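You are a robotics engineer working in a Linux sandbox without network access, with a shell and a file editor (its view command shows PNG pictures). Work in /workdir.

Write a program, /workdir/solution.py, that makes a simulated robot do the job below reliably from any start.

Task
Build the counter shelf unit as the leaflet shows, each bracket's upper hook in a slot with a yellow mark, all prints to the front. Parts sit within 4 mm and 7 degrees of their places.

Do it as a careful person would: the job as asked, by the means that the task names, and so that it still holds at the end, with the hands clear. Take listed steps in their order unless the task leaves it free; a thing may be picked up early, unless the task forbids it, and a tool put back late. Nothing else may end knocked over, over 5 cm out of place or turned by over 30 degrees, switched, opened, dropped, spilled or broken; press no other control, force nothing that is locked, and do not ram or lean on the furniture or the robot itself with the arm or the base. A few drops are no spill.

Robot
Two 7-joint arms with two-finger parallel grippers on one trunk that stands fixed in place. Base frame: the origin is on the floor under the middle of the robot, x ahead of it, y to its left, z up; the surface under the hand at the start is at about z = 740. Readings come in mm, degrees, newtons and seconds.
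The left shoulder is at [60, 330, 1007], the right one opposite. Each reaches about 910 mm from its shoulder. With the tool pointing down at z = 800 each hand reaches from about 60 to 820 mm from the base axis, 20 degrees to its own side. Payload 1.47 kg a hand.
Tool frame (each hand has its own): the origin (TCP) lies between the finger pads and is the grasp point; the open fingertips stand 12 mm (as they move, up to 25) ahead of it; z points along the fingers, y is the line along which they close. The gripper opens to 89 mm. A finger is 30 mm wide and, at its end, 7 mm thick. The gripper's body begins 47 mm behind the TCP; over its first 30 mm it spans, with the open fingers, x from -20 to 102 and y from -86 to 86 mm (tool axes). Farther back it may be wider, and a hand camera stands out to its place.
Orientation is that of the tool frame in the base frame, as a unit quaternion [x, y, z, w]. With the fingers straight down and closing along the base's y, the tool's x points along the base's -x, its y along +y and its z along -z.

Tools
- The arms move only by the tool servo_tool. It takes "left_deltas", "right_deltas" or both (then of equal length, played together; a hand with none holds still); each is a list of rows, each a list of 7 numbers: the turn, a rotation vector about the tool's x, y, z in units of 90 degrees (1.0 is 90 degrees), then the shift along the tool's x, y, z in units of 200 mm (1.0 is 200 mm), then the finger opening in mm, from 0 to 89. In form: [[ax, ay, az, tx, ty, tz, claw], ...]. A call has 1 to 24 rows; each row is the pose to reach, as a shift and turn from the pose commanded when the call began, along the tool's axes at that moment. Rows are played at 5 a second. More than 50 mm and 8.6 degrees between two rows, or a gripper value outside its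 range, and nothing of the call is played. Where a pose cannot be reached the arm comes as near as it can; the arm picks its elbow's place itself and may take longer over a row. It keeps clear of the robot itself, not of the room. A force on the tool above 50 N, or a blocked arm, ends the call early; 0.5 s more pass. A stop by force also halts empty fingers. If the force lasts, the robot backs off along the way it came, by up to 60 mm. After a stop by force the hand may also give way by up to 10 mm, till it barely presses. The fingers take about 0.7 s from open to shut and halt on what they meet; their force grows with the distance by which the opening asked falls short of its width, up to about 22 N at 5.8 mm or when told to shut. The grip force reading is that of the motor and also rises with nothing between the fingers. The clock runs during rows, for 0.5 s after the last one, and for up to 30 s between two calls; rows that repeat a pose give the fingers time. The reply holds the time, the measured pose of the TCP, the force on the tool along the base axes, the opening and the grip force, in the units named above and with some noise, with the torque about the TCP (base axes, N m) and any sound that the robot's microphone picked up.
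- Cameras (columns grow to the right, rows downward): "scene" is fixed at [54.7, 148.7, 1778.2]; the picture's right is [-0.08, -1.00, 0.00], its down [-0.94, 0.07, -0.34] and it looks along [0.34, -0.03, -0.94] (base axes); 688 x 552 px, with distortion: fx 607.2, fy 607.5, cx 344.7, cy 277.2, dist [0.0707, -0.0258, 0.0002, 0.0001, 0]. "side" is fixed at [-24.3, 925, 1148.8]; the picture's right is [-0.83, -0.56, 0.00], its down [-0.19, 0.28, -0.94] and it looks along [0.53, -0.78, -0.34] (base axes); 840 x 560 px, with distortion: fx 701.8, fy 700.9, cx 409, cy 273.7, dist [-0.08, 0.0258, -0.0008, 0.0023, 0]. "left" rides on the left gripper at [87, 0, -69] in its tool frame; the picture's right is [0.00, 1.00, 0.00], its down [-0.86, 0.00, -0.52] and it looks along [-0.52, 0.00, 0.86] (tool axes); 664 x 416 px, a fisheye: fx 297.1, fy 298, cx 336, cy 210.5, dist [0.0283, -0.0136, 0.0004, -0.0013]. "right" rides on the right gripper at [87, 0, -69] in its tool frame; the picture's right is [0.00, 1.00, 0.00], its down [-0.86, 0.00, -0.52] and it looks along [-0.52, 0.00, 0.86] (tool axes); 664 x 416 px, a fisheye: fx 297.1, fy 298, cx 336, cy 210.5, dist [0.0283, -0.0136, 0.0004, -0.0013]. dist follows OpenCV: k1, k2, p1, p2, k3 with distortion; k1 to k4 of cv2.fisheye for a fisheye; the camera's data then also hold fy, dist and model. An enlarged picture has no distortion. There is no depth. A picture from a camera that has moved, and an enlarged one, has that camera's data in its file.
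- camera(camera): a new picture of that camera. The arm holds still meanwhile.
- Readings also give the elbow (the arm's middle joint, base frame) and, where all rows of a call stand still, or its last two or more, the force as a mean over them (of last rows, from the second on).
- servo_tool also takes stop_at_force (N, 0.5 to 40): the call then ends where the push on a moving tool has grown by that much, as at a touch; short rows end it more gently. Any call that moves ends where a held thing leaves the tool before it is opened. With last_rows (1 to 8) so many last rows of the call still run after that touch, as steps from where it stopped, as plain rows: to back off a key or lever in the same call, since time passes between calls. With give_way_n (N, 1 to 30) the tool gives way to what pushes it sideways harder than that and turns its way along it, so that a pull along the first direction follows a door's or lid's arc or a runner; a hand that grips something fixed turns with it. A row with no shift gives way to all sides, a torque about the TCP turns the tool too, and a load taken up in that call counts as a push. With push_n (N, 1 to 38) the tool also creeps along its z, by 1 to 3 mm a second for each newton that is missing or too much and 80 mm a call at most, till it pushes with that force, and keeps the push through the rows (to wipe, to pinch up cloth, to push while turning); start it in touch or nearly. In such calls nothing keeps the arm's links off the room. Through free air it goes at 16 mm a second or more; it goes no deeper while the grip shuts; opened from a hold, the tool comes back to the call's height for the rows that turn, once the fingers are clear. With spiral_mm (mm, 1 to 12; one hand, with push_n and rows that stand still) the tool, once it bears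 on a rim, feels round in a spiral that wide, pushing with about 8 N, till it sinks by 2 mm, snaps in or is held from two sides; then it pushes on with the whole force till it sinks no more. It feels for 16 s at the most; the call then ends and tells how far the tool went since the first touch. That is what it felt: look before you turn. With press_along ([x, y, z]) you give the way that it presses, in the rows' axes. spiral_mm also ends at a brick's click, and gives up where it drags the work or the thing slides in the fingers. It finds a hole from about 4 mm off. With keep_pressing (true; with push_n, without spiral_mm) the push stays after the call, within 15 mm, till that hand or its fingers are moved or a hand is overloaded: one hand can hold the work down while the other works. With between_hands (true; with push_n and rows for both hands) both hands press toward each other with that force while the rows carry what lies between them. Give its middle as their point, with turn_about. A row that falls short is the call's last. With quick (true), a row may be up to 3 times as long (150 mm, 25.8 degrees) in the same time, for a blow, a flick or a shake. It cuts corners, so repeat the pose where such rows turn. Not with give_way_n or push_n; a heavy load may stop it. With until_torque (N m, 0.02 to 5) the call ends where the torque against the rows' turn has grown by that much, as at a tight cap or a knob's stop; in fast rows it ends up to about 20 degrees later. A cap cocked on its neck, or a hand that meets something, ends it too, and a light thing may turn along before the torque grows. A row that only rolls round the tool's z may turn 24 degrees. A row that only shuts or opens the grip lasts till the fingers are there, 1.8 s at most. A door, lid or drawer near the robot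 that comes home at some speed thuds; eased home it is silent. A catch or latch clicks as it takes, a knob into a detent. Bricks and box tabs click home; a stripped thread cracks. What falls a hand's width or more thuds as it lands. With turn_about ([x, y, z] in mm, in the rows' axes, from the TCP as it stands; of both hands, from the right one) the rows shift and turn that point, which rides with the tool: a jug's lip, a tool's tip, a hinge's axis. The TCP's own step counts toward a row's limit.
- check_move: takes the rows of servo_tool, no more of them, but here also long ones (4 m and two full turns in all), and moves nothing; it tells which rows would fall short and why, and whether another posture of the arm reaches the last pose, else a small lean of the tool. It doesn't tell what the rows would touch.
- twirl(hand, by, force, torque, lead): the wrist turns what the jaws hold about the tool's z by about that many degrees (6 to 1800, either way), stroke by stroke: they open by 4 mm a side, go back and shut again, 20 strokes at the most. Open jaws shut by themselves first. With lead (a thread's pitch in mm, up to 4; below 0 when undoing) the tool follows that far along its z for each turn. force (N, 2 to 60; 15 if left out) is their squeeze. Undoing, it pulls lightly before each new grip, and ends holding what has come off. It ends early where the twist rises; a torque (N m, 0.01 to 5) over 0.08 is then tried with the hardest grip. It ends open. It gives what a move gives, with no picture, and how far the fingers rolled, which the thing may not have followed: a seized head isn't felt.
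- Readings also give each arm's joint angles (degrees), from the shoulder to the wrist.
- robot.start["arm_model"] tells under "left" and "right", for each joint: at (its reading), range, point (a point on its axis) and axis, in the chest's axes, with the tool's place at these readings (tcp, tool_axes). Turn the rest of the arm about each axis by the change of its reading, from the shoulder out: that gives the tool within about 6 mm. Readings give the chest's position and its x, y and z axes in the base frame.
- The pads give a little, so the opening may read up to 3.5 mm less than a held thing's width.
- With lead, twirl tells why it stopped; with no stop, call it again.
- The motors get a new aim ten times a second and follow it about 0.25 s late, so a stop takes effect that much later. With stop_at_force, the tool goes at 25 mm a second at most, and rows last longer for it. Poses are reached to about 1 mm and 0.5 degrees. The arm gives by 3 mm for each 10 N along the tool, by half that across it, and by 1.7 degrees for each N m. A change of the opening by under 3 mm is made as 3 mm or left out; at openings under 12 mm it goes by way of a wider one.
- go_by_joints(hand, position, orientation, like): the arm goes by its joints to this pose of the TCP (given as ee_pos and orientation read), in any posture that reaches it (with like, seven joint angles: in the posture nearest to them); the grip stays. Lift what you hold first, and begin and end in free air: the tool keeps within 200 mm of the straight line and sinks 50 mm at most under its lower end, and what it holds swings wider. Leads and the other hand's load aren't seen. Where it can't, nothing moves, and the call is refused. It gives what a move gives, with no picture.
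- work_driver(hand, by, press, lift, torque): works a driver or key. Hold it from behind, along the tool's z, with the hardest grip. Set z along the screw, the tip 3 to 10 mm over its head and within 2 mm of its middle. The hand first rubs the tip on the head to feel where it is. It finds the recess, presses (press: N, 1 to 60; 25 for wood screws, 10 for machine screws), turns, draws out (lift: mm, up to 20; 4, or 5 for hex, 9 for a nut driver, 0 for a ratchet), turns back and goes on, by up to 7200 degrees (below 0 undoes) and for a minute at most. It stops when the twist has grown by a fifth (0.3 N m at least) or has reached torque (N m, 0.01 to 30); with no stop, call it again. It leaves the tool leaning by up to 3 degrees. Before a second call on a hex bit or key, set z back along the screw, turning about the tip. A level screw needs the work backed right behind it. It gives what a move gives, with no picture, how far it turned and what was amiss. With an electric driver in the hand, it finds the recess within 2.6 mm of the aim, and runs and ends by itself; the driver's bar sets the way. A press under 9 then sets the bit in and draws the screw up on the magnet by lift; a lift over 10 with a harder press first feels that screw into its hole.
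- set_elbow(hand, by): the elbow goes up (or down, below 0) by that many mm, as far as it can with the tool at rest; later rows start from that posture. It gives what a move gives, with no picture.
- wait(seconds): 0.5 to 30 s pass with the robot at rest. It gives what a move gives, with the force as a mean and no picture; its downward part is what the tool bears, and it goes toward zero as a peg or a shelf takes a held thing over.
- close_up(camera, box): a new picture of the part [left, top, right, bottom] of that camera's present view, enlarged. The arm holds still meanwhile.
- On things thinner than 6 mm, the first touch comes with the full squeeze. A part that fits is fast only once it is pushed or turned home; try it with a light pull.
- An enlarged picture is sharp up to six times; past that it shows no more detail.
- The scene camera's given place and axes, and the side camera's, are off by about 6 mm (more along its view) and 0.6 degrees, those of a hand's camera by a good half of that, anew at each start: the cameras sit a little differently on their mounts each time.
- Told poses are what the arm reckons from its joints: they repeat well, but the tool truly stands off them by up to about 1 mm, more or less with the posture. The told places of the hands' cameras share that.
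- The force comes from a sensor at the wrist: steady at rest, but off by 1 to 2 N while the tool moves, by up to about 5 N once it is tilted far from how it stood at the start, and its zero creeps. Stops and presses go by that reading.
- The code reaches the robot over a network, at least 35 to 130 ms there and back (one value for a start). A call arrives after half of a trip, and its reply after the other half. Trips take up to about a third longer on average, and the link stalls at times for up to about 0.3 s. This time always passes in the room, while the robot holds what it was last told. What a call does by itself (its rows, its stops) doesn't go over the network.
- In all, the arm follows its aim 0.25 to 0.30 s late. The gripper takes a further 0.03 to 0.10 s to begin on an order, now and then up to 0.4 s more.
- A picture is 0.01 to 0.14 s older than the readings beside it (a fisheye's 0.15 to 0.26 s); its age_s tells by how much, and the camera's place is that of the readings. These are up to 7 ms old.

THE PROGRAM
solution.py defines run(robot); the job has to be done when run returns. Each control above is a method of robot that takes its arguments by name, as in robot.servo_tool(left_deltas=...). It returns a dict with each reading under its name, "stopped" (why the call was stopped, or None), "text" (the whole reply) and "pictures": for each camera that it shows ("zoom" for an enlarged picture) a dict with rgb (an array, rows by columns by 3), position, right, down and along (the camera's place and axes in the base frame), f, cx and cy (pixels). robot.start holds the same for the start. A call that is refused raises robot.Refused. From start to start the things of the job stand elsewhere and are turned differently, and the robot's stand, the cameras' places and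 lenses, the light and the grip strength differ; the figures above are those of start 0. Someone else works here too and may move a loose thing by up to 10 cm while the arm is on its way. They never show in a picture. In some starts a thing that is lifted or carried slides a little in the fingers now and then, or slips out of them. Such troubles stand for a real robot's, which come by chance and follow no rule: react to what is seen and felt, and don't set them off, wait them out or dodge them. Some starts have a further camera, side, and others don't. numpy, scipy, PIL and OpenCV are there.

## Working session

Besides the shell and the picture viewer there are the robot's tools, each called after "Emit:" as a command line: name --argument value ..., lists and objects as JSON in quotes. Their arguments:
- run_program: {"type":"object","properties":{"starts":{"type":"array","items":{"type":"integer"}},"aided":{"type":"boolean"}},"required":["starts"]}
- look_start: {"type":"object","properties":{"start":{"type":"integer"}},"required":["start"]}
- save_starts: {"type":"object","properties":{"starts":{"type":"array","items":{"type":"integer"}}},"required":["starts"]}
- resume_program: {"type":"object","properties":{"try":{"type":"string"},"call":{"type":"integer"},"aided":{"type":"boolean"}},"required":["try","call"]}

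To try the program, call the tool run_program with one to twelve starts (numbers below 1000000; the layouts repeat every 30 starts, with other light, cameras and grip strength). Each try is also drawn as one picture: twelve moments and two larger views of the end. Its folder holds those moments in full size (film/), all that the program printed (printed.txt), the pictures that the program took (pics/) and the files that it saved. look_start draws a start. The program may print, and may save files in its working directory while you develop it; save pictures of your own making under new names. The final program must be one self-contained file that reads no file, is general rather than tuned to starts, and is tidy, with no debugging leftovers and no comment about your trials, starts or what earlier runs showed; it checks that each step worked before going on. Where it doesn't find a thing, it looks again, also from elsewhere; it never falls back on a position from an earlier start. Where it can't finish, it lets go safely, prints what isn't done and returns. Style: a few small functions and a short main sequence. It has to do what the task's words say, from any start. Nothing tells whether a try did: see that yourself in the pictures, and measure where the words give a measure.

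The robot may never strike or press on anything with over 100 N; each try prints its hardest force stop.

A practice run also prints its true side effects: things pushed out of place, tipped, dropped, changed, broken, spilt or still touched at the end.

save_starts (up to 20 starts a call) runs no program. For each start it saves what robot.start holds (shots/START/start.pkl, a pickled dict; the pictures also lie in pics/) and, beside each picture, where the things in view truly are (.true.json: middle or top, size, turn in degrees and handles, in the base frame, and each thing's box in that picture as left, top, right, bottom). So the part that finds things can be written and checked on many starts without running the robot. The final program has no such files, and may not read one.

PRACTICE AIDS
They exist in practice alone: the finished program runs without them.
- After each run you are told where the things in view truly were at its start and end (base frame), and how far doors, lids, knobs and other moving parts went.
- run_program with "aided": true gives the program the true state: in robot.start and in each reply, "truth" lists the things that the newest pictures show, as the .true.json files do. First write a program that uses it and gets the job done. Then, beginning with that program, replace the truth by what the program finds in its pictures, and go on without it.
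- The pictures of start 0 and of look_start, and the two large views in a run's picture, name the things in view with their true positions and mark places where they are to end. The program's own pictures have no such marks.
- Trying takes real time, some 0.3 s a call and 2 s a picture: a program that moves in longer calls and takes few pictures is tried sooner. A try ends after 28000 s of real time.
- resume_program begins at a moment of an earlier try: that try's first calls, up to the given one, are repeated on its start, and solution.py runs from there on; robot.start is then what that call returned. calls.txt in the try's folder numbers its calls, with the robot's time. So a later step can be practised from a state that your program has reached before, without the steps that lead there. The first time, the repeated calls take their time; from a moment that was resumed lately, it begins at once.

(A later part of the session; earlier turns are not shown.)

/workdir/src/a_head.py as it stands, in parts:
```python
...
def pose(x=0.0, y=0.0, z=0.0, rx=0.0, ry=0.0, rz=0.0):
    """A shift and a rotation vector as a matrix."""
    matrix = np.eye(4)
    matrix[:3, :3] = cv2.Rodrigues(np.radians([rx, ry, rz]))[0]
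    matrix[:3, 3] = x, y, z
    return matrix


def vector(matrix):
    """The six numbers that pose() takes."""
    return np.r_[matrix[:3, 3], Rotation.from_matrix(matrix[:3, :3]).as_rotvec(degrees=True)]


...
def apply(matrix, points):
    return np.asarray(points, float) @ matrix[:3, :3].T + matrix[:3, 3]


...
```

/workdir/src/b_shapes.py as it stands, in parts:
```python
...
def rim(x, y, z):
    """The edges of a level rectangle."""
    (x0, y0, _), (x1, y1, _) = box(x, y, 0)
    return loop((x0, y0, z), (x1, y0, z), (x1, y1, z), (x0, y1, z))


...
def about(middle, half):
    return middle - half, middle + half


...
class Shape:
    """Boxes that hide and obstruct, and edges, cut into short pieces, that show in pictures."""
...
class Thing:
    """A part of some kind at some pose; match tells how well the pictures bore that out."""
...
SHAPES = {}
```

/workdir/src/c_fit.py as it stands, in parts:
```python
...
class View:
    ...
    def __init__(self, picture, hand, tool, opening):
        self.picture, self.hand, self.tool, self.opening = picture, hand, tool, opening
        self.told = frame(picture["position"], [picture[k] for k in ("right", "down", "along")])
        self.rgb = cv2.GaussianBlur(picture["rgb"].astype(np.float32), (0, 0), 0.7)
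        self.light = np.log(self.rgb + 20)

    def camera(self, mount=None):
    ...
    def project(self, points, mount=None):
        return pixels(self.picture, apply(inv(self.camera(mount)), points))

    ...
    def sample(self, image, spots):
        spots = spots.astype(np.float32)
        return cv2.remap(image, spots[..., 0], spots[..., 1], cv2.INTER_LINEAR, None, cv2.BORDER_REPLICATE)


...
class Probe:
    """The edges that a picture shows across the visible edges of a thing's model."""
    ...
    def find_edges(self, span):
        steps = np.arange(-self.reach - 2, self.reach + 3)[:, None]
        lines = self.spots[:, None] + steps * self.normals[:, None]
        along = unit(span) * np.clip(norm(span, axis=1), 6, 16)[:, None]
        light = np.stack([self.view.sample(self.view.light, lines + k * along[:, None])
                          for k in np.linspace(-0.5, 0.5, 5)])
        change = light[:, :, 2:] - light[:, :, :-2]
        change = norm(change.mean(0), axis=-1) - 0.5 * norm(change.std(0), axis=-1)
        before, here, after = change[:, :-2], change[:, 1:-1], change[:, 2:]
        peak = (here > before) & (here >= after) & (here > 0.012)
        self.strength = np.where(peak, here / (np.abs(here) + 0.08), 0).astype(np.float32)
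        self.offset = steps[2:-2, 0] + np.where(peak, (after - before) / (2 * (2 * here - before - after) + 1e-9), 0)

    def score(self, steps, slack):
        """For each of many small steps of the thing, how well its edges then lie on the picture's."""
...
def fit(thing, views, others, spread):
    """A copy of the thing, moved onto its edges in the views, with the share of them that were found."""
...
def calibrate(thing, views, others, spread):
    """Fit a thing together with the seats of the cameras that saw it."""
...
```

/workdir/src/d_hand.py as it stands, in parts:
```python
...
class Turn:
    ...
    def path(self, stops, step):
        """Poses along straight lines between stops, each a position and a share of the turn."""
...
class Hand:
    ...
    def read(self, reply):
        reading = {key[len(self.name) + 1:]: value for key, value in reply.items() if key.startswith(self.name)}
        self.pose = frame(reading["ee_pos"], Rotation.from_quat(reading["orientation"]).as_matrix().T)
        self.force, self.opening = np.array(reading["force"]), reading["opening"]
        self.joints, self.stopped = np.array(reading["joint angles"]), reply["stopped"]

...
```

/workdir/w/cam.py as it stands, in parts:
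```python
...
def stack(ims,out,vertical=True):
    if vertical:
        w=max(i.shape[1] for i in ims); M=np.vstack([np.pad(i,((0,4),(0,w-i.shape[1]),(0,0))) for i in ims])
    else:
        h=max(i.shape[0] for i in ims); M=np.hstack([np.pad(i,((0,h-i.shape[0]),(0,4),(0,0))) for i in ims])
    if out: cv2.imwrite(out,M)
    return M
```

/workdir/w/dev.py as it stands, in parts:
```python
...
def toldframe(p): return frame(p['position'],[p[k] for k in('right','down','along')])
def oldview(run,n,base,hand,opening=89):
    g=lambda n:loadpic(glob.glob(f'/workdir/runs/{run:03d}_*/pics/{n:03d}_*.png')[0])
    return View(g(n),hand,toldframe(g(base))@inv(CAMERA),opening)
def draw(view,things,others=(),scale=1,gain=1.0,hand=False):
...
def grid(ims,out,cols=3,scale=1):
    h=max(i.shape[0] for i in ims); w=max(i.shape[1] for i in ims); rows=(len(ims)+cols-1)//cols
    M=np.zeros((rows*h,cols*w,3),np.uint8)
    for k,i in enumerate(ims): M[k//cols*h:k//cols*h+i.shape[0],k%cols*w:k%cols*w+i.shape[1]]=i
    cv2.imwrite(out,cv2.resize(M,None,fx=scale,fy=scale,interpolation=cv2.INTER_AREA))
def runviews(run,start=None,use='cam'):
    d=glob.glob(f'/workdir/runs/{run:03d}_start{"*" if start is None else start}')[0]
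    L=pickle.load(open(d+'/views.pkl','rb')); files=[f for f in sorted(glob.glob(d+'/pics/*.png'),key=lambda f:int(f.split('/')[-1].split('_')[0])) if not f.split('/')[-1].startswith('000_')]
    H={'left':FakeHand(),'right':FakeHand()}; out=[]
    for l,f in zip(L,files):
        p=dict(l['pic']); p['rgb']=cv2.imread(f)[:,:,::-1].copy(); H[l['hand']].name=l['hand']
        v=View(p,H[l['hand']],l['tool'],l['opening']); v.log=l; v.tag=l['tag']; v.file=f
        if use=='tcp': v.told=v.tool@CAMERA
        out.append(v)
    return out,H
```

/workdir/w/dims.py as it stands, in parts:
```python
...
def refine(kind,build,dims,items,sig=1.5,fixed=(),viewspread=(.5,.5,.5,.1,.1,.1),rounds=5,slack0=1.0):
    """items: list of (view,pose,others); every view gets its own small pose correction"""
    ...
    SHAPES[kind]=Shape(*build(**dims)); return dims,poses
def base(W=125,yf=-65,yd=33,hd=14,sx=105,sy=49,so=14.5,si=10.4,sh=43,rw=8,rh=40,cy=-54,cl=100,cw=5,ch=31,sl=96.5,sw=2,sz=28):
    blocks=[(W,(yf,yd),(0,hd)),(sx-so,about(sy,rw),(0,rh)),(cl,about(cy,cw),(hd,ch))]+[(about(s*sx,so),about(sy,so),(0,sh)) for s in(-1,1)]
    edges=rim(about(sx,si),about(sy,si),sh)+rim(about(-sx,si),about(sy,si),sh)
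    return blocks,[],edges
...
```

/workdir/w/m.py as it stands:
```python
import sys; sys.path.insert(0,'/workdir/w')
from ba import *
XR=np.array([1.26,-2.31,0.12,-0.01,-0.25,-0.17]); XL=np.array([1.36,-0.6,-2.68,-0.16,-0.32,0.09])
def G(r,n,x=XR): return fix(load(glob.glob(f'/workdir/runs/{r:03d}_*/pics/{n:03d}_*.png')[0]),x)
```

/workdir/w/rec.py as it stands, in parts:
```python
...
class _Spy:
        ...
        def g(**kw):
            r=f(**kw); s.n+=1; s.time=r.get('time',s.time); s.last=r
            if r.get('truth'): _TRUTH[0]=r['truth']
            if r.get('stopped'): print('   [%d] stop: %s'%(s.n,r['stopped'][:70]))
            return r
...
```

View /workdir/w/m1.png

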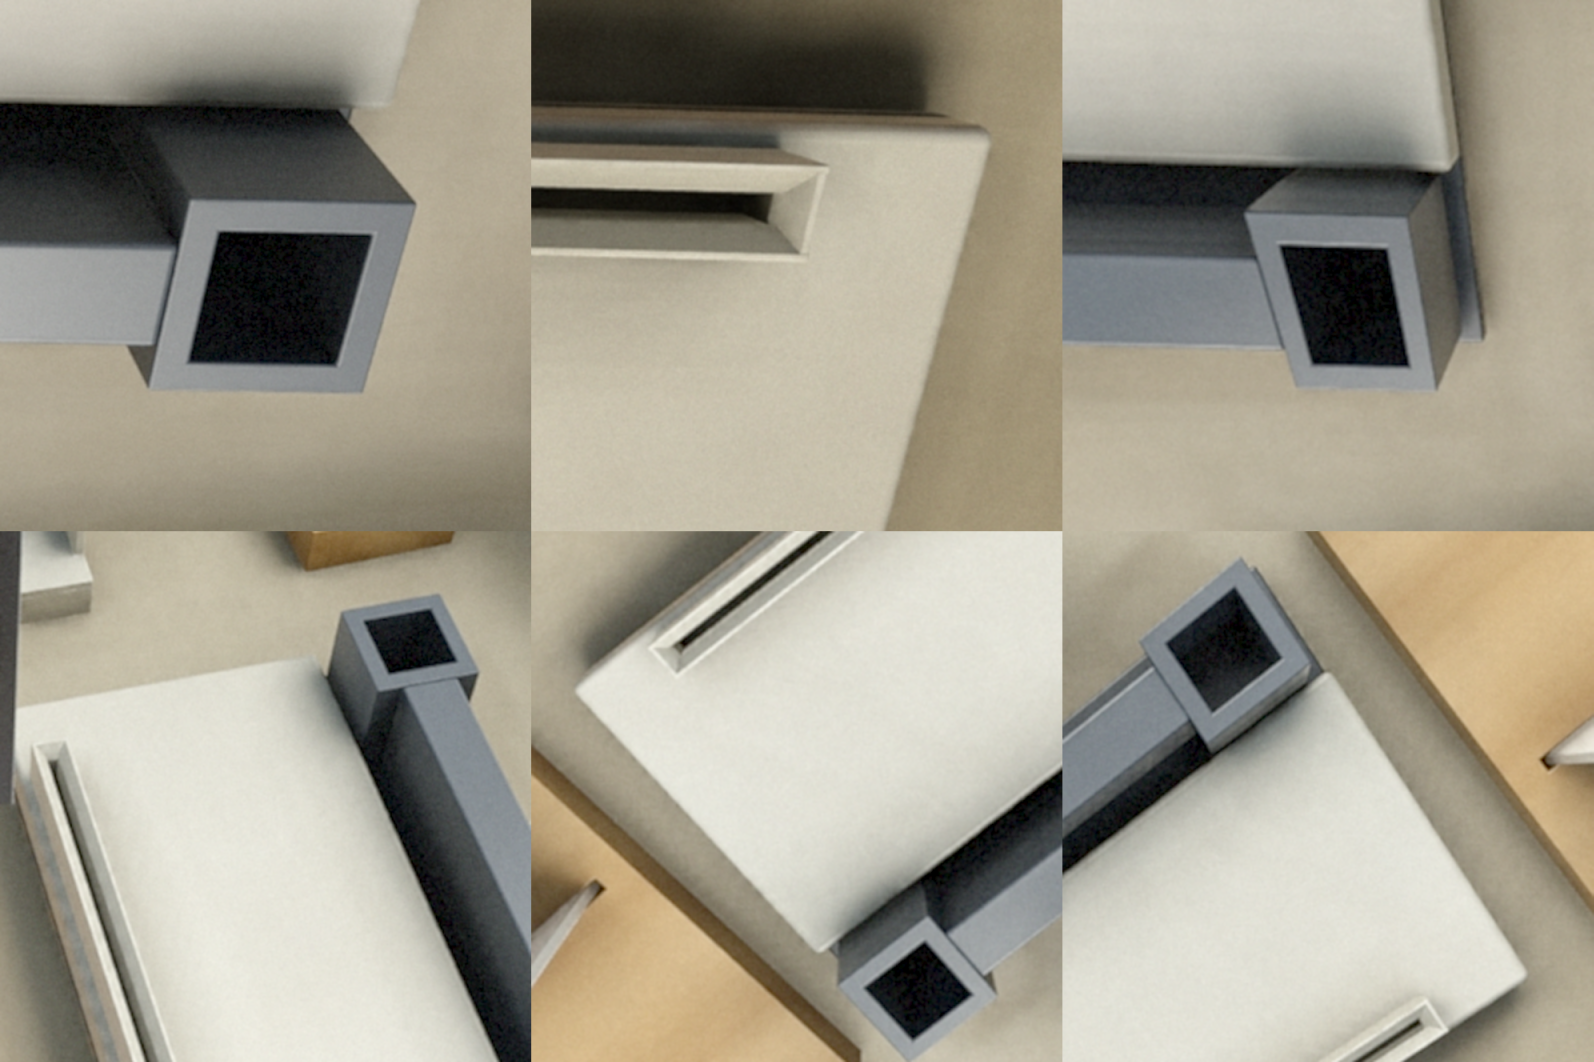

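```bash
cd /workdir && python3 - <<'E'
s=open('src/c_fit.py').read()
s=s.replace('''        self.light = np.log(self.rgb + 20)
''','')
s=s.replace('''        light = np.stack([self.view.sample(self.view.light, lines + k * along[:, None])
                          for k in np.linspace(-0.5, 0.5, 5)])
        change = light[:, :, 2:] - light[:, :, :-2]
        change = norm(change.mean(0), axis=-1) - 0.5 * norm(change.std(0), axis=-1)
        before, here, after = change[:, :-2], change[:, 1:-1], change[:, 2:]
        peak = (here > before) & (here >= after) & (here > 0.012)
        self.strength = np.where(peak, here / (np.abs(here) + 0.08), 0).astype(np.float32)
''','''        rgb = np.stack([self.view.sample(self.view.rgb, lines + k * along[:, None]) for k in np.linspace(-0.5, 0.5, 5)])
        change = rgb[:, :, 2:] - rgb[:, :, :-2]
        change = (norm(change.mean(0), axis=-1) - 0.5 * norm(change.std(0), axis=-1)).clip(0)
        before, here, after = change[:, :-2], change[:, 1:-1], change[:, 2:]
        contrast = here / (rgb.mean((0, 3))[:, 2:-2] + 30)
        peak = (here > before) & (here >= after) & (contrast > 0.012)
        self.strength = np.where(peak, contrast / (contrast + 0.08), 0).astype(np.float32)
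''')
open('src/c_fit.py','w').write(s)
s=open('w/dims.py').read()
s=s[:s.index('def base(')]
open('w/dims.py','w').write(s)
E
cat > w/d_base.py <<'E'
from dims import *
import inspect
def base(W=124.3,yf=-63,yd=33,hd=14,sx=105,sy=49,so=15,si=10.4,sh=43,rw=8,rh=39,cy=-54,cl=100,cw=5,ch=31,sl=96.5,sw=2,sz=27):
    blocks=[(sx-so,about(sy,rw),(3,rh))]+[(about(s*sx,so),about(sy,so),(3,sh)) for s in(-1,1)]
    boxes=[(W,(yf,yd),(0,hd)),(cl,about(cy,cw),(hd,sz)),(125,65,(0,3)),(cl,(cy+cw-1,cy+cw),(hd,ch)),(cl,(cy-cw,cy-cw+1),(hd,ch))]
    edges=rim(about(sx,si),about(sy,si),sh)+rim(about(-sx,si),about(sy,si),sh)+rim(W,(yf,yd),hd)+rim(cl,about(cy,cw),ch)+rim(sl,about(cy,sw),sz)
    return blocks,boxes,edges
D={k:v.default for k,v in inspect.signature(base).parameters.items()}
for gam in (1,2.2):
  SHAPES['base']=Shape(*base(**D)); items=[]; near=[]
  for st,b in((2,(488,205,-92)),(1,(545,182,180))):
    V,H=runviews(13,st); V=[v for v in V if v.tag=='calib']
    if st==2: X=[oldview(6,n,b_,H['left']) for n,b_ in((6,5),(7,5),(8,5),(17,16))]+[oldview(8,n,b_,H['right']) for n,b_ in((42,40),(36,34))]
    else: X=[]
    for v in V+X: v.rgb=(255*(v.rgb/255)**gam).astype(np.float32) if gam!=1 else v.rgb
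    t=Thing('base',pose(b[0],b[1],740,rz=b[2])); calibrate(t,V,[],(5,5,.5,0,0,2)); print(vector(t.pose),H['left'].mount,H['right'].mount)
    items+=[(v,fit(t,[v],[],(1,1,1,.1,.1,.3)).pose,[]) for v in V+X[:4]]
  d,P=refine('base',base,D,items,fixed=('sx','sy','sh'),sig=3)
  if gam==1: grid([draw(v,[Thing('base',p)]) for (v,_,_),p in list(zip(items,P))[6:12]],'/workdir/w/m1.png',3,.8)
E
cd w; time python3 d_base.py
```

```text
[486.65 205.08 740.04  -0.     0.   -91.63] [-0.28 -0.98  2.34  0.1  -0.02  0.08] [-0.03 -0.58 -1.78  0.07  0.03 -0.07]
[ 545.96  182.29  739.99   -0.     -0.   -179.8 ] [ 1.47 -0.52  0.68  0.02  0.12  0.02] [ 0.21 -0.62 -0.78  0.08  0.   -0.  ]
W=124.05(0.17) yf=-62.54(0.12) yd=32.08(0.09) hd=14.75(0.45) so=14.90(0.05) si=10.28(0.09) rw=7.46(0.05) rh=40.44(0.33) cy=-54.16(0.09) cl=99.81(0.35) cw=4.56(0.06) ch=29.62(0.49) sl=94.67(0.58) sw=1.45(0.05) sz=29.24(0.47)
match [0.54 0.57 0.42 0.46 0.45 0.51 0.51 0.52 0.48 0.37 0.81 0.25 0.57 0.46 0.59 0.58 0.52 0.52 0.55 0.6 ]
[486.31 205.12 740.09  -0.     0.   -91.54] [-0.11 -0.64  2.2   0.12 -0.03  0.08] [-0.61 -1.04  0.1   0.12 -0.06 -0.09]
[ 545.89  182.33  740.02   -0.     -0.   -179.79] [ 1.42 -0.49  0.62  0.01  0.12  0.02] [-0.01 -0.46 -1.03  0.08  0.01  0.01]
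W=124.40(0.18) yf=-62.51(0.14) yd=33.03(0.12) hd=13.84(0.49) so=15.03(0.06) si=10.47(0.09) rw=7.71(0.05) rh=41.07(0.35) cy=-53.75(0.10) cl=99.60(0.31) cw=5.14(0.05) ch=30.83(0.49) sl=95.14(0.57) sw=1.69(0.05) sz=29.50(0.51)
match [0.51 0.51 0.41 0.5  0.52 0.48 0.47 0.46 0.43 0.28 0.74 0.31 0.5  0.41 0.48 0.56 0.54 0.42 0.49 0.58]
real	0m10.258s
user	0m15.451s
sys	0m0.208s
```

View /workdir/w/m1.png

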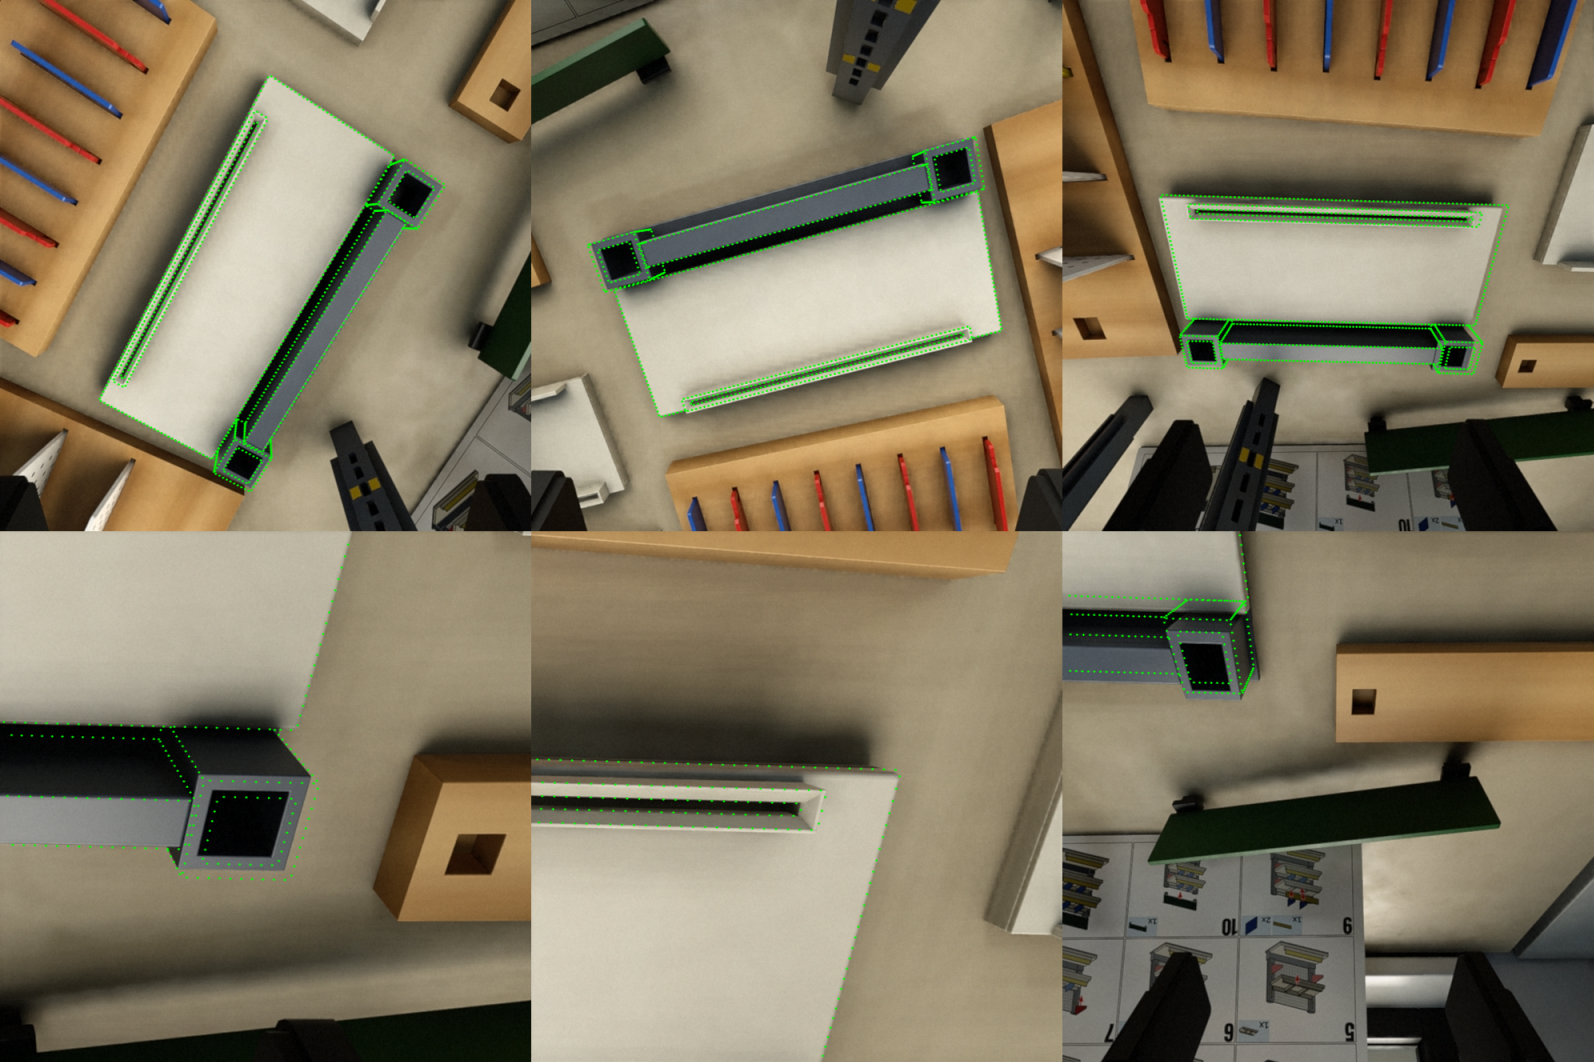

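```bash
cd /workdir/w && cat > d_base2.py <<'E'
from dims import *
sys.path.insert(0,'/workdir/w')
import m
V,H=runviews(13,2); V=[v for v in V if v.tag=='calib']
# earlier epipolar calibration of start 2
p0=m.G(6,7,np.zeros(6)); 
for h,x in(('left',m.XL),('right',m.XR)):
    a=m.G(6,7,np.zeros(6)); b=m.G(6,7,x); H[h].mount=vector(inv(toldframe(a))@toldframe(b)); print(H[h].mount)
X=[oldview(6,n,b_,H['left']) for n,b_ in((6,5),(7,5),(17,16))]+[oldview(8,n,b_,H['right']) for n,b_ in((42,40),(36,34))]
B=pose(487.5,205,740,rz=-91.6)
SHAPES['s']=Shape([],[(1,1,(-50,-49))],rim(15,15,0)+rim(10.4,10.4,0))
for s in(-1,1):
    for VV in (V,V+X):
        t=fit(Thing('s',B@pose(s*105,49,43)),VV,[],(3,3,3,0,0,1)); print(s,vector(inv(B)@t.pose),t.match)
SHAPES['s']=Shape([],[(1,1,(-50,-49))],[((-88,y,0),(88,y,0)) for y in(-8,8)])
t=fit(Thing('s',B@pose(0,49,40)),V+X,[],(0,3,3,0,0,.5)); print('rail',vector(inv(B)@t.pose),t.match)
SHAPES['s']=Shape([],[(1,1,(-50,-49))],rim(124.5,47.5,0))
t=fit(Thing('s',B@pose(0,-15,14)),V+X,[],(3,3,3,0,0,.5)); print('deck',vector(inv(B)@t.pose),t.match)
SHAPES['s']=Shape([],[(1,1,(-50,-49))],rim(100,5,0))
t=fit(Thing('s',B@pose(0,-54,31)),V+X,[],(3,3,3,0,0,.5)); print('chan',vector(inv(B)@t.pose),t.match)
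E
python3 d_base2.py
```

```text
[ 1.36 -0.6  -2.68 -0.16 -0.32  0.09]
[ 1.26 -2.31  0.12 -0.01 -0.25 -0.17]
-1 [-104.16   48.62   46.8    -0.      0.      0.2 ] 0.42087181454370387
-1 [-104.96   48.88   44.36   -0.     -0.     -0.03] 0.4227477161684168
1 [105.23  48.74  35.44  -0.    -0.    -0.23] 0.4309303856304272
1 [105.18  48.65  36.1    0.    -0.    -0.32] 0.43184873431520243
rail [ 0.   48.97 43.66 -0.   -0.    0.18] 0.4187917159704135
deck [ -0.01 -15.28  15.08   0.     0.     0.03] 0.36815822284184097
chan [  0.3  -55.59  38.6    0.     0.    -0.12] 0.4830107247743642
```

```bash
cd /workdir/w && cat > d_base3.py <<'E'
from dims import *
from scipy.optimize import least_squares
for st,B in((2,pose(487.5,205,740,rz=-91.6)),(1,pose(545.5,182.5,740,rz=180))):
  for use in('cam','tcp'):
    V,H=runviews(13,st,use); V=[v for v in V if v.tag=='calib']
    if st==2 and use=='cam': V+=[oldview(6,n,b_,H['left']) for n,b_ in((6,5),(7,5),(17,16))]+[oldview(8,n,b_,H['right']) for n,b_ in((42,40),(36,34))]
    SHAPES['s']=Shape([],[(1,1,(-50,-49))],rim(15,15,0)+rim(10.4,10.4,0),piece=2)
    SHAPES['c']=Shape([],[(1,1,(-50,-49))],rim(100,5,0)+rim(96,1.7,-2.5),piece=2)
    obs=[]
    for v in V:
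        for k,(kind,P) in enumerate((('s',(-105,49,43)),('s',(105,49,43)))):
            t=fit(Thing(kind,B@pose(*P)),[v],[],(3,3,0,0,0,.5))
            if t.match>.55: obs.append((v,k,v.project(t.pose[:3,3]),t.match,apply(inv(B),t.pose[:3,3])))
    def res(x,out=False):
        H['left'].mount=x[:6]; H['right'].mount=x[6:12]; P=x[12:].reshape(-1,3)
        r=np.array([(v.project(apply(B,P[k]))-uv)*norm(apply(B,P[k])-v.told[:3,3])/v.picture['f'] for v,k,uv,_,_ in obs])
        if out: return r
        return np.r_[r.ravel()/.3,x[:12]/np.tile([2.5,2.5,2.5,.3,.3,.3],2)]
    x=least_squares(res,np.r_[np.zeros(12),-105,49,43,105,49,43],loss='soft_l1').x
    r=res(x,True); print(st,use,len(obs),'rms',r.std().round(2),x[:6],x[6:12],x[12:])
    if use=='cam':
        for o,q in zip(obs,r): print('   ',o[0].hand.name,o[1],o[4],round(o[3],2),q)
E
python3 d_base3.py
```

```text
2 cam 22 rms 0.87 [ 1.9  -1.6  -2.31 -0.17 -0.36  0.34] [-0.03 -1.63 -2.31 -0.08 -0.01 -0.2 ] [-105.32   49.82   41.55  105.28   48.63   41.85]
    right 0 [-105.49   46.64   43.  ] 0.67 [-0.38 -2.13]
    right 1 [104.13  46.04  43.  ] 0.61 [-0.32 -0.54]
    right 0 [-104.82   47.28   43.  ] 0.69 [2.82 0.29]
    right 1 [105.52  46.56  43.  ] 0.67 [ 0.76 -0.29]
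    right 0 [-105.85   49.08   43.  ] 0.74 [-1.2   2.97]
    right 1 [104.56  47.82  43.  ] 0.68 [0.09 1.18]
    left 0 [-104.74   48.98   43.  ] 0.6 [0.27 0.23]
    left 1 [103.66  49.92  43.  ] 0.56 [ 0.42 -0.39]
    left 0 [-104.77   47.8    43.  ] 0.66 [-0.39 -0.06]
    left 1 [103.28  48.38  43.  ] 0.61 [-0.07 -0.44]
    left 0 [-104.04   48.47   43.  ] 0.59 [-0.44  0.25]
    left 1 [104.31  49.27  43.  ] 0.58 [-0.24  0.88]
    left 0 [-104.1    49.25   43.  ] 0.56 [-0.01 -0.28]
    left 1 [104.53  49.71  43.  ] 0.6 [-0.24 -0.29]
    left 0 [-104.36   48.35   43.  ] 0.58 [-0.1   0.49]
    left 1 [103.79  49.3   43.  ] 0.59 [0.53 1.01]
    left 0 [-102.44   49.33   43.  ] 0.65 [ 1.59 -0.04]
    left 1 [105.44  49.69  43.  ] 0.69 [1.4  0.05]
    left 0 [-104.52   49.45   43.  ] 0.71 [-0.6  -0.21]
    left 0 [-104.41   52.16   43.  ] 0.59 [ 0.01 -0.09]
    right 0 [-102.54   47.98   43.  ] 0.68 [ 0.08 -0.06]
    right 0 [-102.62   48.07   43.  ] 0.68 [0.01 0.02]
2 tcp 15 rms 0.6 [-0.11  2.04 -1.52  0.28 -0.05  0.05] [ 1.05 -2.65  0.87 -0.24 -0.18 -0.17] [-105.35   47.97   43.27  103.7    47.8    42.92]
1 cam 16 rms 0.32 [ 1.6  -2.31  2.14 -0.23  0.09  0.01] [-0.59 -0.23 -3.02  0.04  0.26  0.08] [-106.46   48.94   39.33  105.95   49.7    39.49]
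    right 0 [-105.12   47.92   43.  ] 0.62 [0.02 0.77]
    right 1 [103.17  48.98  43.  ] 0.69 [-0.01  1.07]
    right 0 [-102.98   47.81   43.  ] 0.64 [ 0.12 -0.64]
    right 1 [105.24  48.72  43.  ] 0.69 [-0.23 -0.18]
    right 0 [-103.23   49.75   43.  ] 0.68 [ 0.22 -0.07]
    right 1 [104.94  50.34  43.  ] 0.62 [-0.13 -0.1 ]
    left 0 [-107.11   50.71   43.  ] 0.76 [-0.01 -0.04]
    left 1 [104.83  51.45  43.  ] 0.72 [-0.11  0.15]
    left 0 [-108.07   47.25   43.  ] 0.79 [ 0.17 -0.55]
    left 1 [104.06  48.01  43.  ] 0.78 [-0.1  -0.61]
    left 0 [-105.06   47.06   43.  ] 0.76 [-0.12 -0.08]
    left 1 [106.45  47.59  43.  ] 0.8 [-0.08  0.05]
    left 0 [-103.96   49.48   43.  ] 0.76 [-0.1   0.24]
    left 1 [107.73  50.58  43.  ] 0.82 [0.09 0.17]
    left 0 [-106.85   46.65   43.  ] 0.76 [0.13 0.06]
    left 1 [104.76  47.22  43.  ] 0.76 [0.18 0.06]
1 tcp 16 rms 0.17 [ 1.82 -1.22  2.62 -0.18  0.05 -0.03] [ 0.09  0.85 -2.5   0.02  0.15  0.07] [-104.7    48.51   44.2   104.65   49.41   43.64]
```

```bash
cd /workdir/w && cat > t1.py <<'E'
from dims import *
B=pose(487.5,205,740,rz=-91.6)
V,H=runviews(13,2); V=[v for v in V if v.tag=='calib']
SHAPES['s']=Shape([],[(1,1,(-50,-49))],rim(15,15,0)+rim(10.4,10.4,0),piece=2)
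ims=[]
for v in V[:4]:
    t0=Thing('s',B@pose(-105,49,43)); t=fit(t0,[v],[],(3,3,0,0,0,.5)); im=draw(v,[t],scale=4,gain=1.6); u,w=(v.project(t.pose[:3,3])*4).astype(int)
    ims.append(np.pad(im,((200,200),(200,200),(0,0)))[w:w+400,u:u+400])
    p=Probe(v,t0,[],np.array([3,3,0,0,0,.5])); g=np.mgrid[-7:7:.1,-7:7:.1].reshape(2,-1).T; st=np.zeros((len(g),6)); st[:,:2]=g
    sc=p.score(st,.3).reshape(140,140)/p.count; print(g[sc.argmax()],sc.max(),vector(inv(t0.pose)@t.pose),t.match,p.scale,p.reach)
    ims.append(cv2.applyColorMap(cv2.resize((sc.clip(0,.6)*400).astype(np.uint8),(400,400)),cv2.COLORMAP_JET))
grid(ims,'m1.png',4)
E
python3 t1.py
```

```text
[-0.3 -2.9] 0.41738164 [-0.49 -2.36 -0.   -0.   -0.    0.04] 0.6671741430626297 1.8496858253372568 12
[-0.2 -1.6] 0.47142234 [ 0.18 -1.62 -0.   -0.   -0.   -0.06] 0.6853876950072214 2.233793846479947 15
[-1.2 -0.2] 0.48011476 [-0.85  0.08 -0.   -0.   -0.   -0.04] 0.7358499032126192 1.9644537898741585 12
[ 0.3 -4.8] 0.40707406 [ 0.26 -0.03 -0.   -0.   -0.    0.18] 0.6003829535232638 1.803043705391414 11
```

View /workdir/w/m1.png

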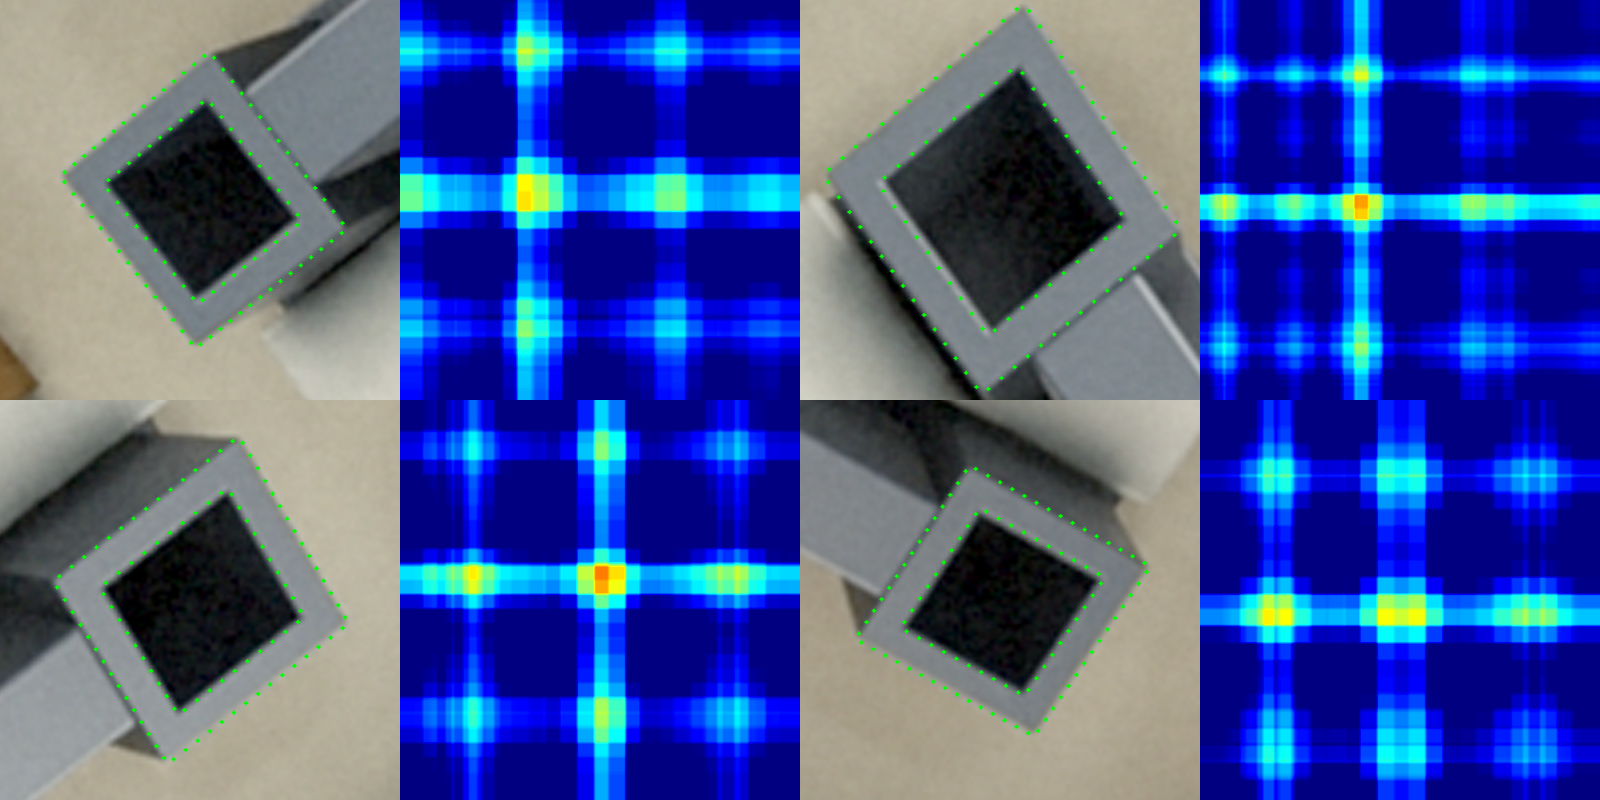

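```bash
cd /workdir/w && sed -i "s/+\[oldview(8,n,b_,H\['right'\]) for n,b_ in((42,40),(36,34))\]//; s/    if st==2 and use=='cam': V+=/    if st==2 and 0: V+=/; s/if use=='cam':$/if st==2:/; s/(3,3,0,0,0,.5)/(2.5,2.5,0,0,0,.5)/" d_base3.py && python3 d_base3.py
```

```text
2 cam 16 rms 0.8 [-0.52 -0.02 -1.15  0.17  0.03  0.06] [ 0.64 -4.28  0.53 -0.26 -0.09 -0.13] [-106.65   49.49   37.17  105.35   49.5    38.79]
    right 0 [-105.49   46.64   43.  ] 0.67 [-0.05 -0.64]
    right 1 [104.13  46.05  43.  ] 0.61 [-0.54 -0.87]
    right 0 [-104.82   47.28   43.  ] 0.69 [1.29 0.15]
    right 1 [105.52  46.56  43.  ] 0.67 [ 1.44 -0.26]
    right 0 [-105.85   49.08   43.  ] 0.74 [-1.59  2.15]
    right 1 [104.56  47.82  43.  ] 0.68 [0.03 2.47]
    left 0 [-104.74   48.97   43.  ] 0.6 [0.55 0.01]
    left 1 [103.66  49.9   43.  ] 0.55 [ 0.67 -0.38]
    left 0 [-104.77   47.81   43.  ] 0.65 [-0.34  0.06]
    left 1 [103.28  48.39  43.  ] 0.61 [ 0.13 -0.04]
    left 0 [-104.04   48.54   43.  ] 0.58 [-0.29  0.1 ]
    left 1 [104.31  49.27  43.  ] 0.58 [-0.45  0.68]
    left 0 [-104.1    49.11   43.  ] 0.56 [ 0.02 -0.52]
    left 1 [104.53  49.7   43.  ] 0.61 [-0.06 -0.25]
    left 0 [-104.36   48.39   43.  ] 0.57 [-0.04  0.39]
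    left 1 [103.79  48.31  43.  ] 0.58 [0.1  0.06]
2 tcp 15 rms 0.59 [-0.16  2.12 -1.58  0.29 -0.04  0.05] [ 1.08 -2.63  0.94 -0.24 -0.19 -0.17] [-105.37   47.98   43.22  103.69   47.8    42.82]
    right 0 [-106.04   47.12   43.  ] 0.68 [-0.16 -0.39]
    right 1 [103.7   46.39  43.  ] 0.6 [-0.19 -0.51]
    right 0 [-105.53   47.53   43.  ] 0.69 [0.83 0.33]
    right 1 [104.8   46.28  43.  ] 0.67 [ 1.1  -0.38]
    right 0 [-106.41   49.8    43.  ] 0.74 [-0.82  0.34]
    right 1 [104.08  48.05  43.  ] 0.67 [0.02 0.53]
    left 0 [-104.42   47.96   43.  ] 0.59 [1.08 0.15]
    left 0 [-105.12   47.4    43.  ] 0.66 [ 0.13 -0.21]
    left 1 [102.77  47.66  43.  ] 0.6 [ 0.54 -0.29]
    left 0 [-104.47   47.97   43.  ] 0.59 [-0.13  0.06]
    left 1 [103.32  48.59  43.  ] 0.56 [-0.39  0.62]
    left 0 [-104.25   48.36   43.  ] 0.55 [ 0.09 -1.12]
    left 1 [104.24  48.71  43.  ] 0.6 [-0.   -1.29]
    left 0 [-104.01   47.78   43.  ] 0.56 [-0.47  0.34]
    left 1 [103.67  48.62  43.  ] 0.58 [-0.16  1.17]
1 cam 16 rms 0.32 [ 1.58 -2.29  2.15 -0.22  0.1   0.01] [-0.59 -0.24 -3.01  0.04  0.26  0.08] [-106.46   48.93   39.34  105.93   49.7    39.53]
1 tcp 16 rms 0.17 [ 1.81 -1.24  2.63 -0.18  0.05 -0.03] [ 0.1   0.82 -2.5   0.02  0.14  0.07] [-104.72   48.51   44.13  104.67   49.42   43.58]
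```

```bash
cd /workdir/w && cat > d_base3.py <<'E'
from dims import *
def gn(f,x,n=4,h=.02):
    for _ in range(n):
        r=f(x); J=np.array([(f(x+h*e)-r)/h for e in np.eye(len(x))]).T; x=x-np.linalg.lstsq(J,r,rcond=None)[0]
    return x
if __name__=='__main__':
 for st,B in((2,pose(487.5,205,740,rz=-91.6)),(1,pose(545.5,182.5,740,rz=180))):
  for use in('cam','tcp'):
    V,H=runviews(13,st,use); V=[v for v in V if v.tag=='calib']
    SHAPES['s']=Shape([],[(1,1,(-50,-49))],rim(14.9,14.9,0)+rim(10.4,10.4,0),piece=2)
    obs=[]
    for v in V:
        for k,(kind,P) in enumerate((('s',(-105,49,43)),('s',(105,49,43)))):
            t=fit(Thing(kind,B@pose(*P)),[v],[],(2.5,2.5,0,0,0,.5))
            if t.match>.5: obs.append((v,k,v.project(t.pose[:3,3]),t.match,apply(inv(B),t.pose[:3,3])))
    for hand in('left','right'):
        O=[o for o in obs if o[0].hand.name==hand]
        def res(x,out=False):
            H[hand].mount=x[:6]; P=x[6:].reshape(-1,3)
            r=np.array([(v.project(apply(B,P[k]))-uv)*norm(apply(B,P[k])-v.told[:3,3])/v.picture['f'] for v,k,uv,_,_ in O])
            if out: return r
            return np.r_[r.ravel()/.3,x[:6]/[2.5,2.5,2.5,.3,.3,.3],(P[:,2]-43)/.7]
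        x=gn(res,np.r_[np.zeros(6),-105,49,43,105,49,43])
        r=res(x,True); print(st,use,hand,len(O),'rms',r.std().round(2),x[:6],x[6:])
E
python3 d_base3.py
```

```text
2 cam left 10 rms 0.23 [-0.78 -0.03  0.34  0.08  0.09 -0.01] [-104.44   48.44   42.94  103.73   49.34   43.05]
2 cam right 6 rms 0.1 [ 1.   -0.92  0.11 -0.   -0.22 -0.09] [-105.65   47.56   43.08  104.22   46.83   43.03]
2 tcp left 10 rms 0.31 [-0.53  0.33  0.11  0.11  0.08 -0.04] [-104.6    47.6    42.96  103.47   48.53   43.03]
2 tcp right 6 rms 0.24 [ 1.62 -1.58  0.36 -0.09 -0.28 -0.16] [-106.13   47.88   43.25  103.61   47.04   42.98]
1 cam left 10 rms 0.17 [ 1.65 -1.83 -0.18 -0.28  0.08  0.02] [-106.1    48.65   43.03  105.74   49.4    42.98]
1 cam right 6 rms 0.1 [0.51 0.82 0.28 0.13 0.12 0.05] [-104.01   48.81   43.21  104.09   49.6    42.91]
1 tcp left 10 rms 0.17 [ 1.76 -1.01 -0.31 -0.19  0.05  0.01] [-105.82   49.02   43.24  105.88   49.8    42.77]
1 tcp right 6 rms 0.1 [0.35 0.83 0.3  0.1  0.12 0.07] [-104.33   48.33   43.23  103.8    49.15   42.95]
```

```bash
cd /workdir/w && sed -i "s/def runviews(run,start=None,use='cam')/def runviews(run,start=None,use='tcp')/" dev.py && cat > d_base.py <<'E'
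from dims import *
import inspect
def base(W=124.3,yf=-63,yd=32.5,hd=14,sx=105,sy=49,so=15,si=10.4,sh=43,rw=8,ry=49,rh=39,cy=-54,cl=100,cw=5,ch=31,sl=96.5,sw=1.8,sz=28):
    blocks=[(sx-so,about(ry,rw),(3,rh))]+[(about(s*sx,so),about(sy,so),(3,sh)) for s in(-1,1)]
    boxes=[(W,(yf,yd),(0,hd)),(cl,about(cy,cw),(hd,sz)),(125,65,(0,3)),(cl,(cy+cw-1,cy+cw),(hd,ch)),(cl,(cy-cw,cy-cw+1),(hd,ch))]
    edges=rim(about(sx,si),about(sy,si),sh)+rim(about(-sx,si),about(sy,si),sh)+rim(W,(yf,yd),hd)+rim(cl,about(cy,cw),ch)+rim(sl,about(cy,sw),sz)
    return blocks,boxes,edges
D={k:v.default for k,v in inspect.signature(base).parameters.items()}
SHAPES['base']=Shape(*base(**D)); items=[]
SHAPES['s']=Shape([],[(1,1,(-50,-49))],sum([rim(about(s*105,r),about(49,r),43) for s in(-1,1) for r in(14.9,10.4)],[]),piece=1.5)
for st,b in((2,(487,205,-91.6)),(1,(545.5,182.5,180))):
    V,H=runviews(13,st); V=[v for v in V if v.tag=='calib']
    if st==2: V+=[oldview(6,n,b_,H['left']) for n,b_ in((6,5),(7,5),(17,16))]
    for v in V:
        t=fit(Thing('s',pose(b[0],b[1],740,rz=b[2])),[v],[],(2.5,2.5,3,0,0,.5)); items.append((v,t.pose,[])); print(vector(t.pose),t.match)
d,P=refine('base',base,D,items,fixed=('sx','sy','sh'),sig=3,viewspread=(1,1,2,.3,.3,.3),slack0=1.5,rounds=7)
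grid([draw(v,[Thing('base',p)]) for (v,_,_),p in list(zip(items,P))[6:12]],'/workdir/w/m1.png',3,.8)
E
python3 d_base.py
```

```text
[485.32 206.55 739.46   0.     0.   -91.85] 0.678389380150426
[485.38 205.77 740.41  -0.    -0.   -91.92] 0.6972631758073982
[487.22 206.57 740.6   -0.     0.   -92.08] 0.7189616103299168
[487.72 205.64 736.68  -0.     0.   -91.41] 0.6910617597460549
[486.33 206.73 736.76  -0.    -0.   -91.57] 0.6658474472476223
[486.36 205.19 736.76  -0.    -0.   -91.38] 0.6446682760717761
[487.63 204.53 737.17  -0.    -0.   -91.39] 0.6728852126601133
[486.36 205.19 736.44  -0.    -0.   -91.32] 0.6535229277045034
[489.35 203.4  737.52  -0.     0.   -91.5 ] 0.7620677642806983
[490.05 206.   736.72  -0.     0.   -91.44] 0.8595427592006232
[491.4  203.28 735.47  -0.     0.   -91.73] 0.7926955950585771
[ 546.74  183.63  737.32   -0.     -0.   -179.72] 0.7294294099326301
[ 544.4   182.95  736.9    -0.      0.   -179.71] 0.7638213174281607
[ 545.41  181.86  737.38    0.      0.   -179.76] 0.7445341412851607
[ 545.88  180.28  742.75   -0.     -0.   -179.76] 0.7254745944247847
[ 547.42  183.06  742.75   -0.     -0.   -179.75] 0.7460433678959381
[ 545.13  184.25  741.9    -0.      0.   -179.91] 0.7604813579099826
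[ 542.96  182.02  742.17   -0.      0.   -179.81] 0.7716306464665937
[ 546.5   184.4   742.15   -0.     -0.   -179.83] 0.7470007252285903
W=124.67(0.14) yf=-63.55(0.12) yd=31.65(0.09) hd=18.89(0.38) so=14.83(0.04) si=10.15(0.06) rw=7.71(0.05) ry=49.08(0.08) rh=43.10(0.33) cy=-53.92(0.10) cl=98.80(0.33) cw=3.32(0.05) ch=33.66(0.50) sl=96.66(0.79) sw=0.97(0.06) sz=29.26(0.53)
match [0.74 0.63 0.62 0.65 0.66 0.62 0.7  0.62 0.58 0.69 0.61 0.69 0.67 0.71 0.71 0.68 0.7  0.64 0.73]
```

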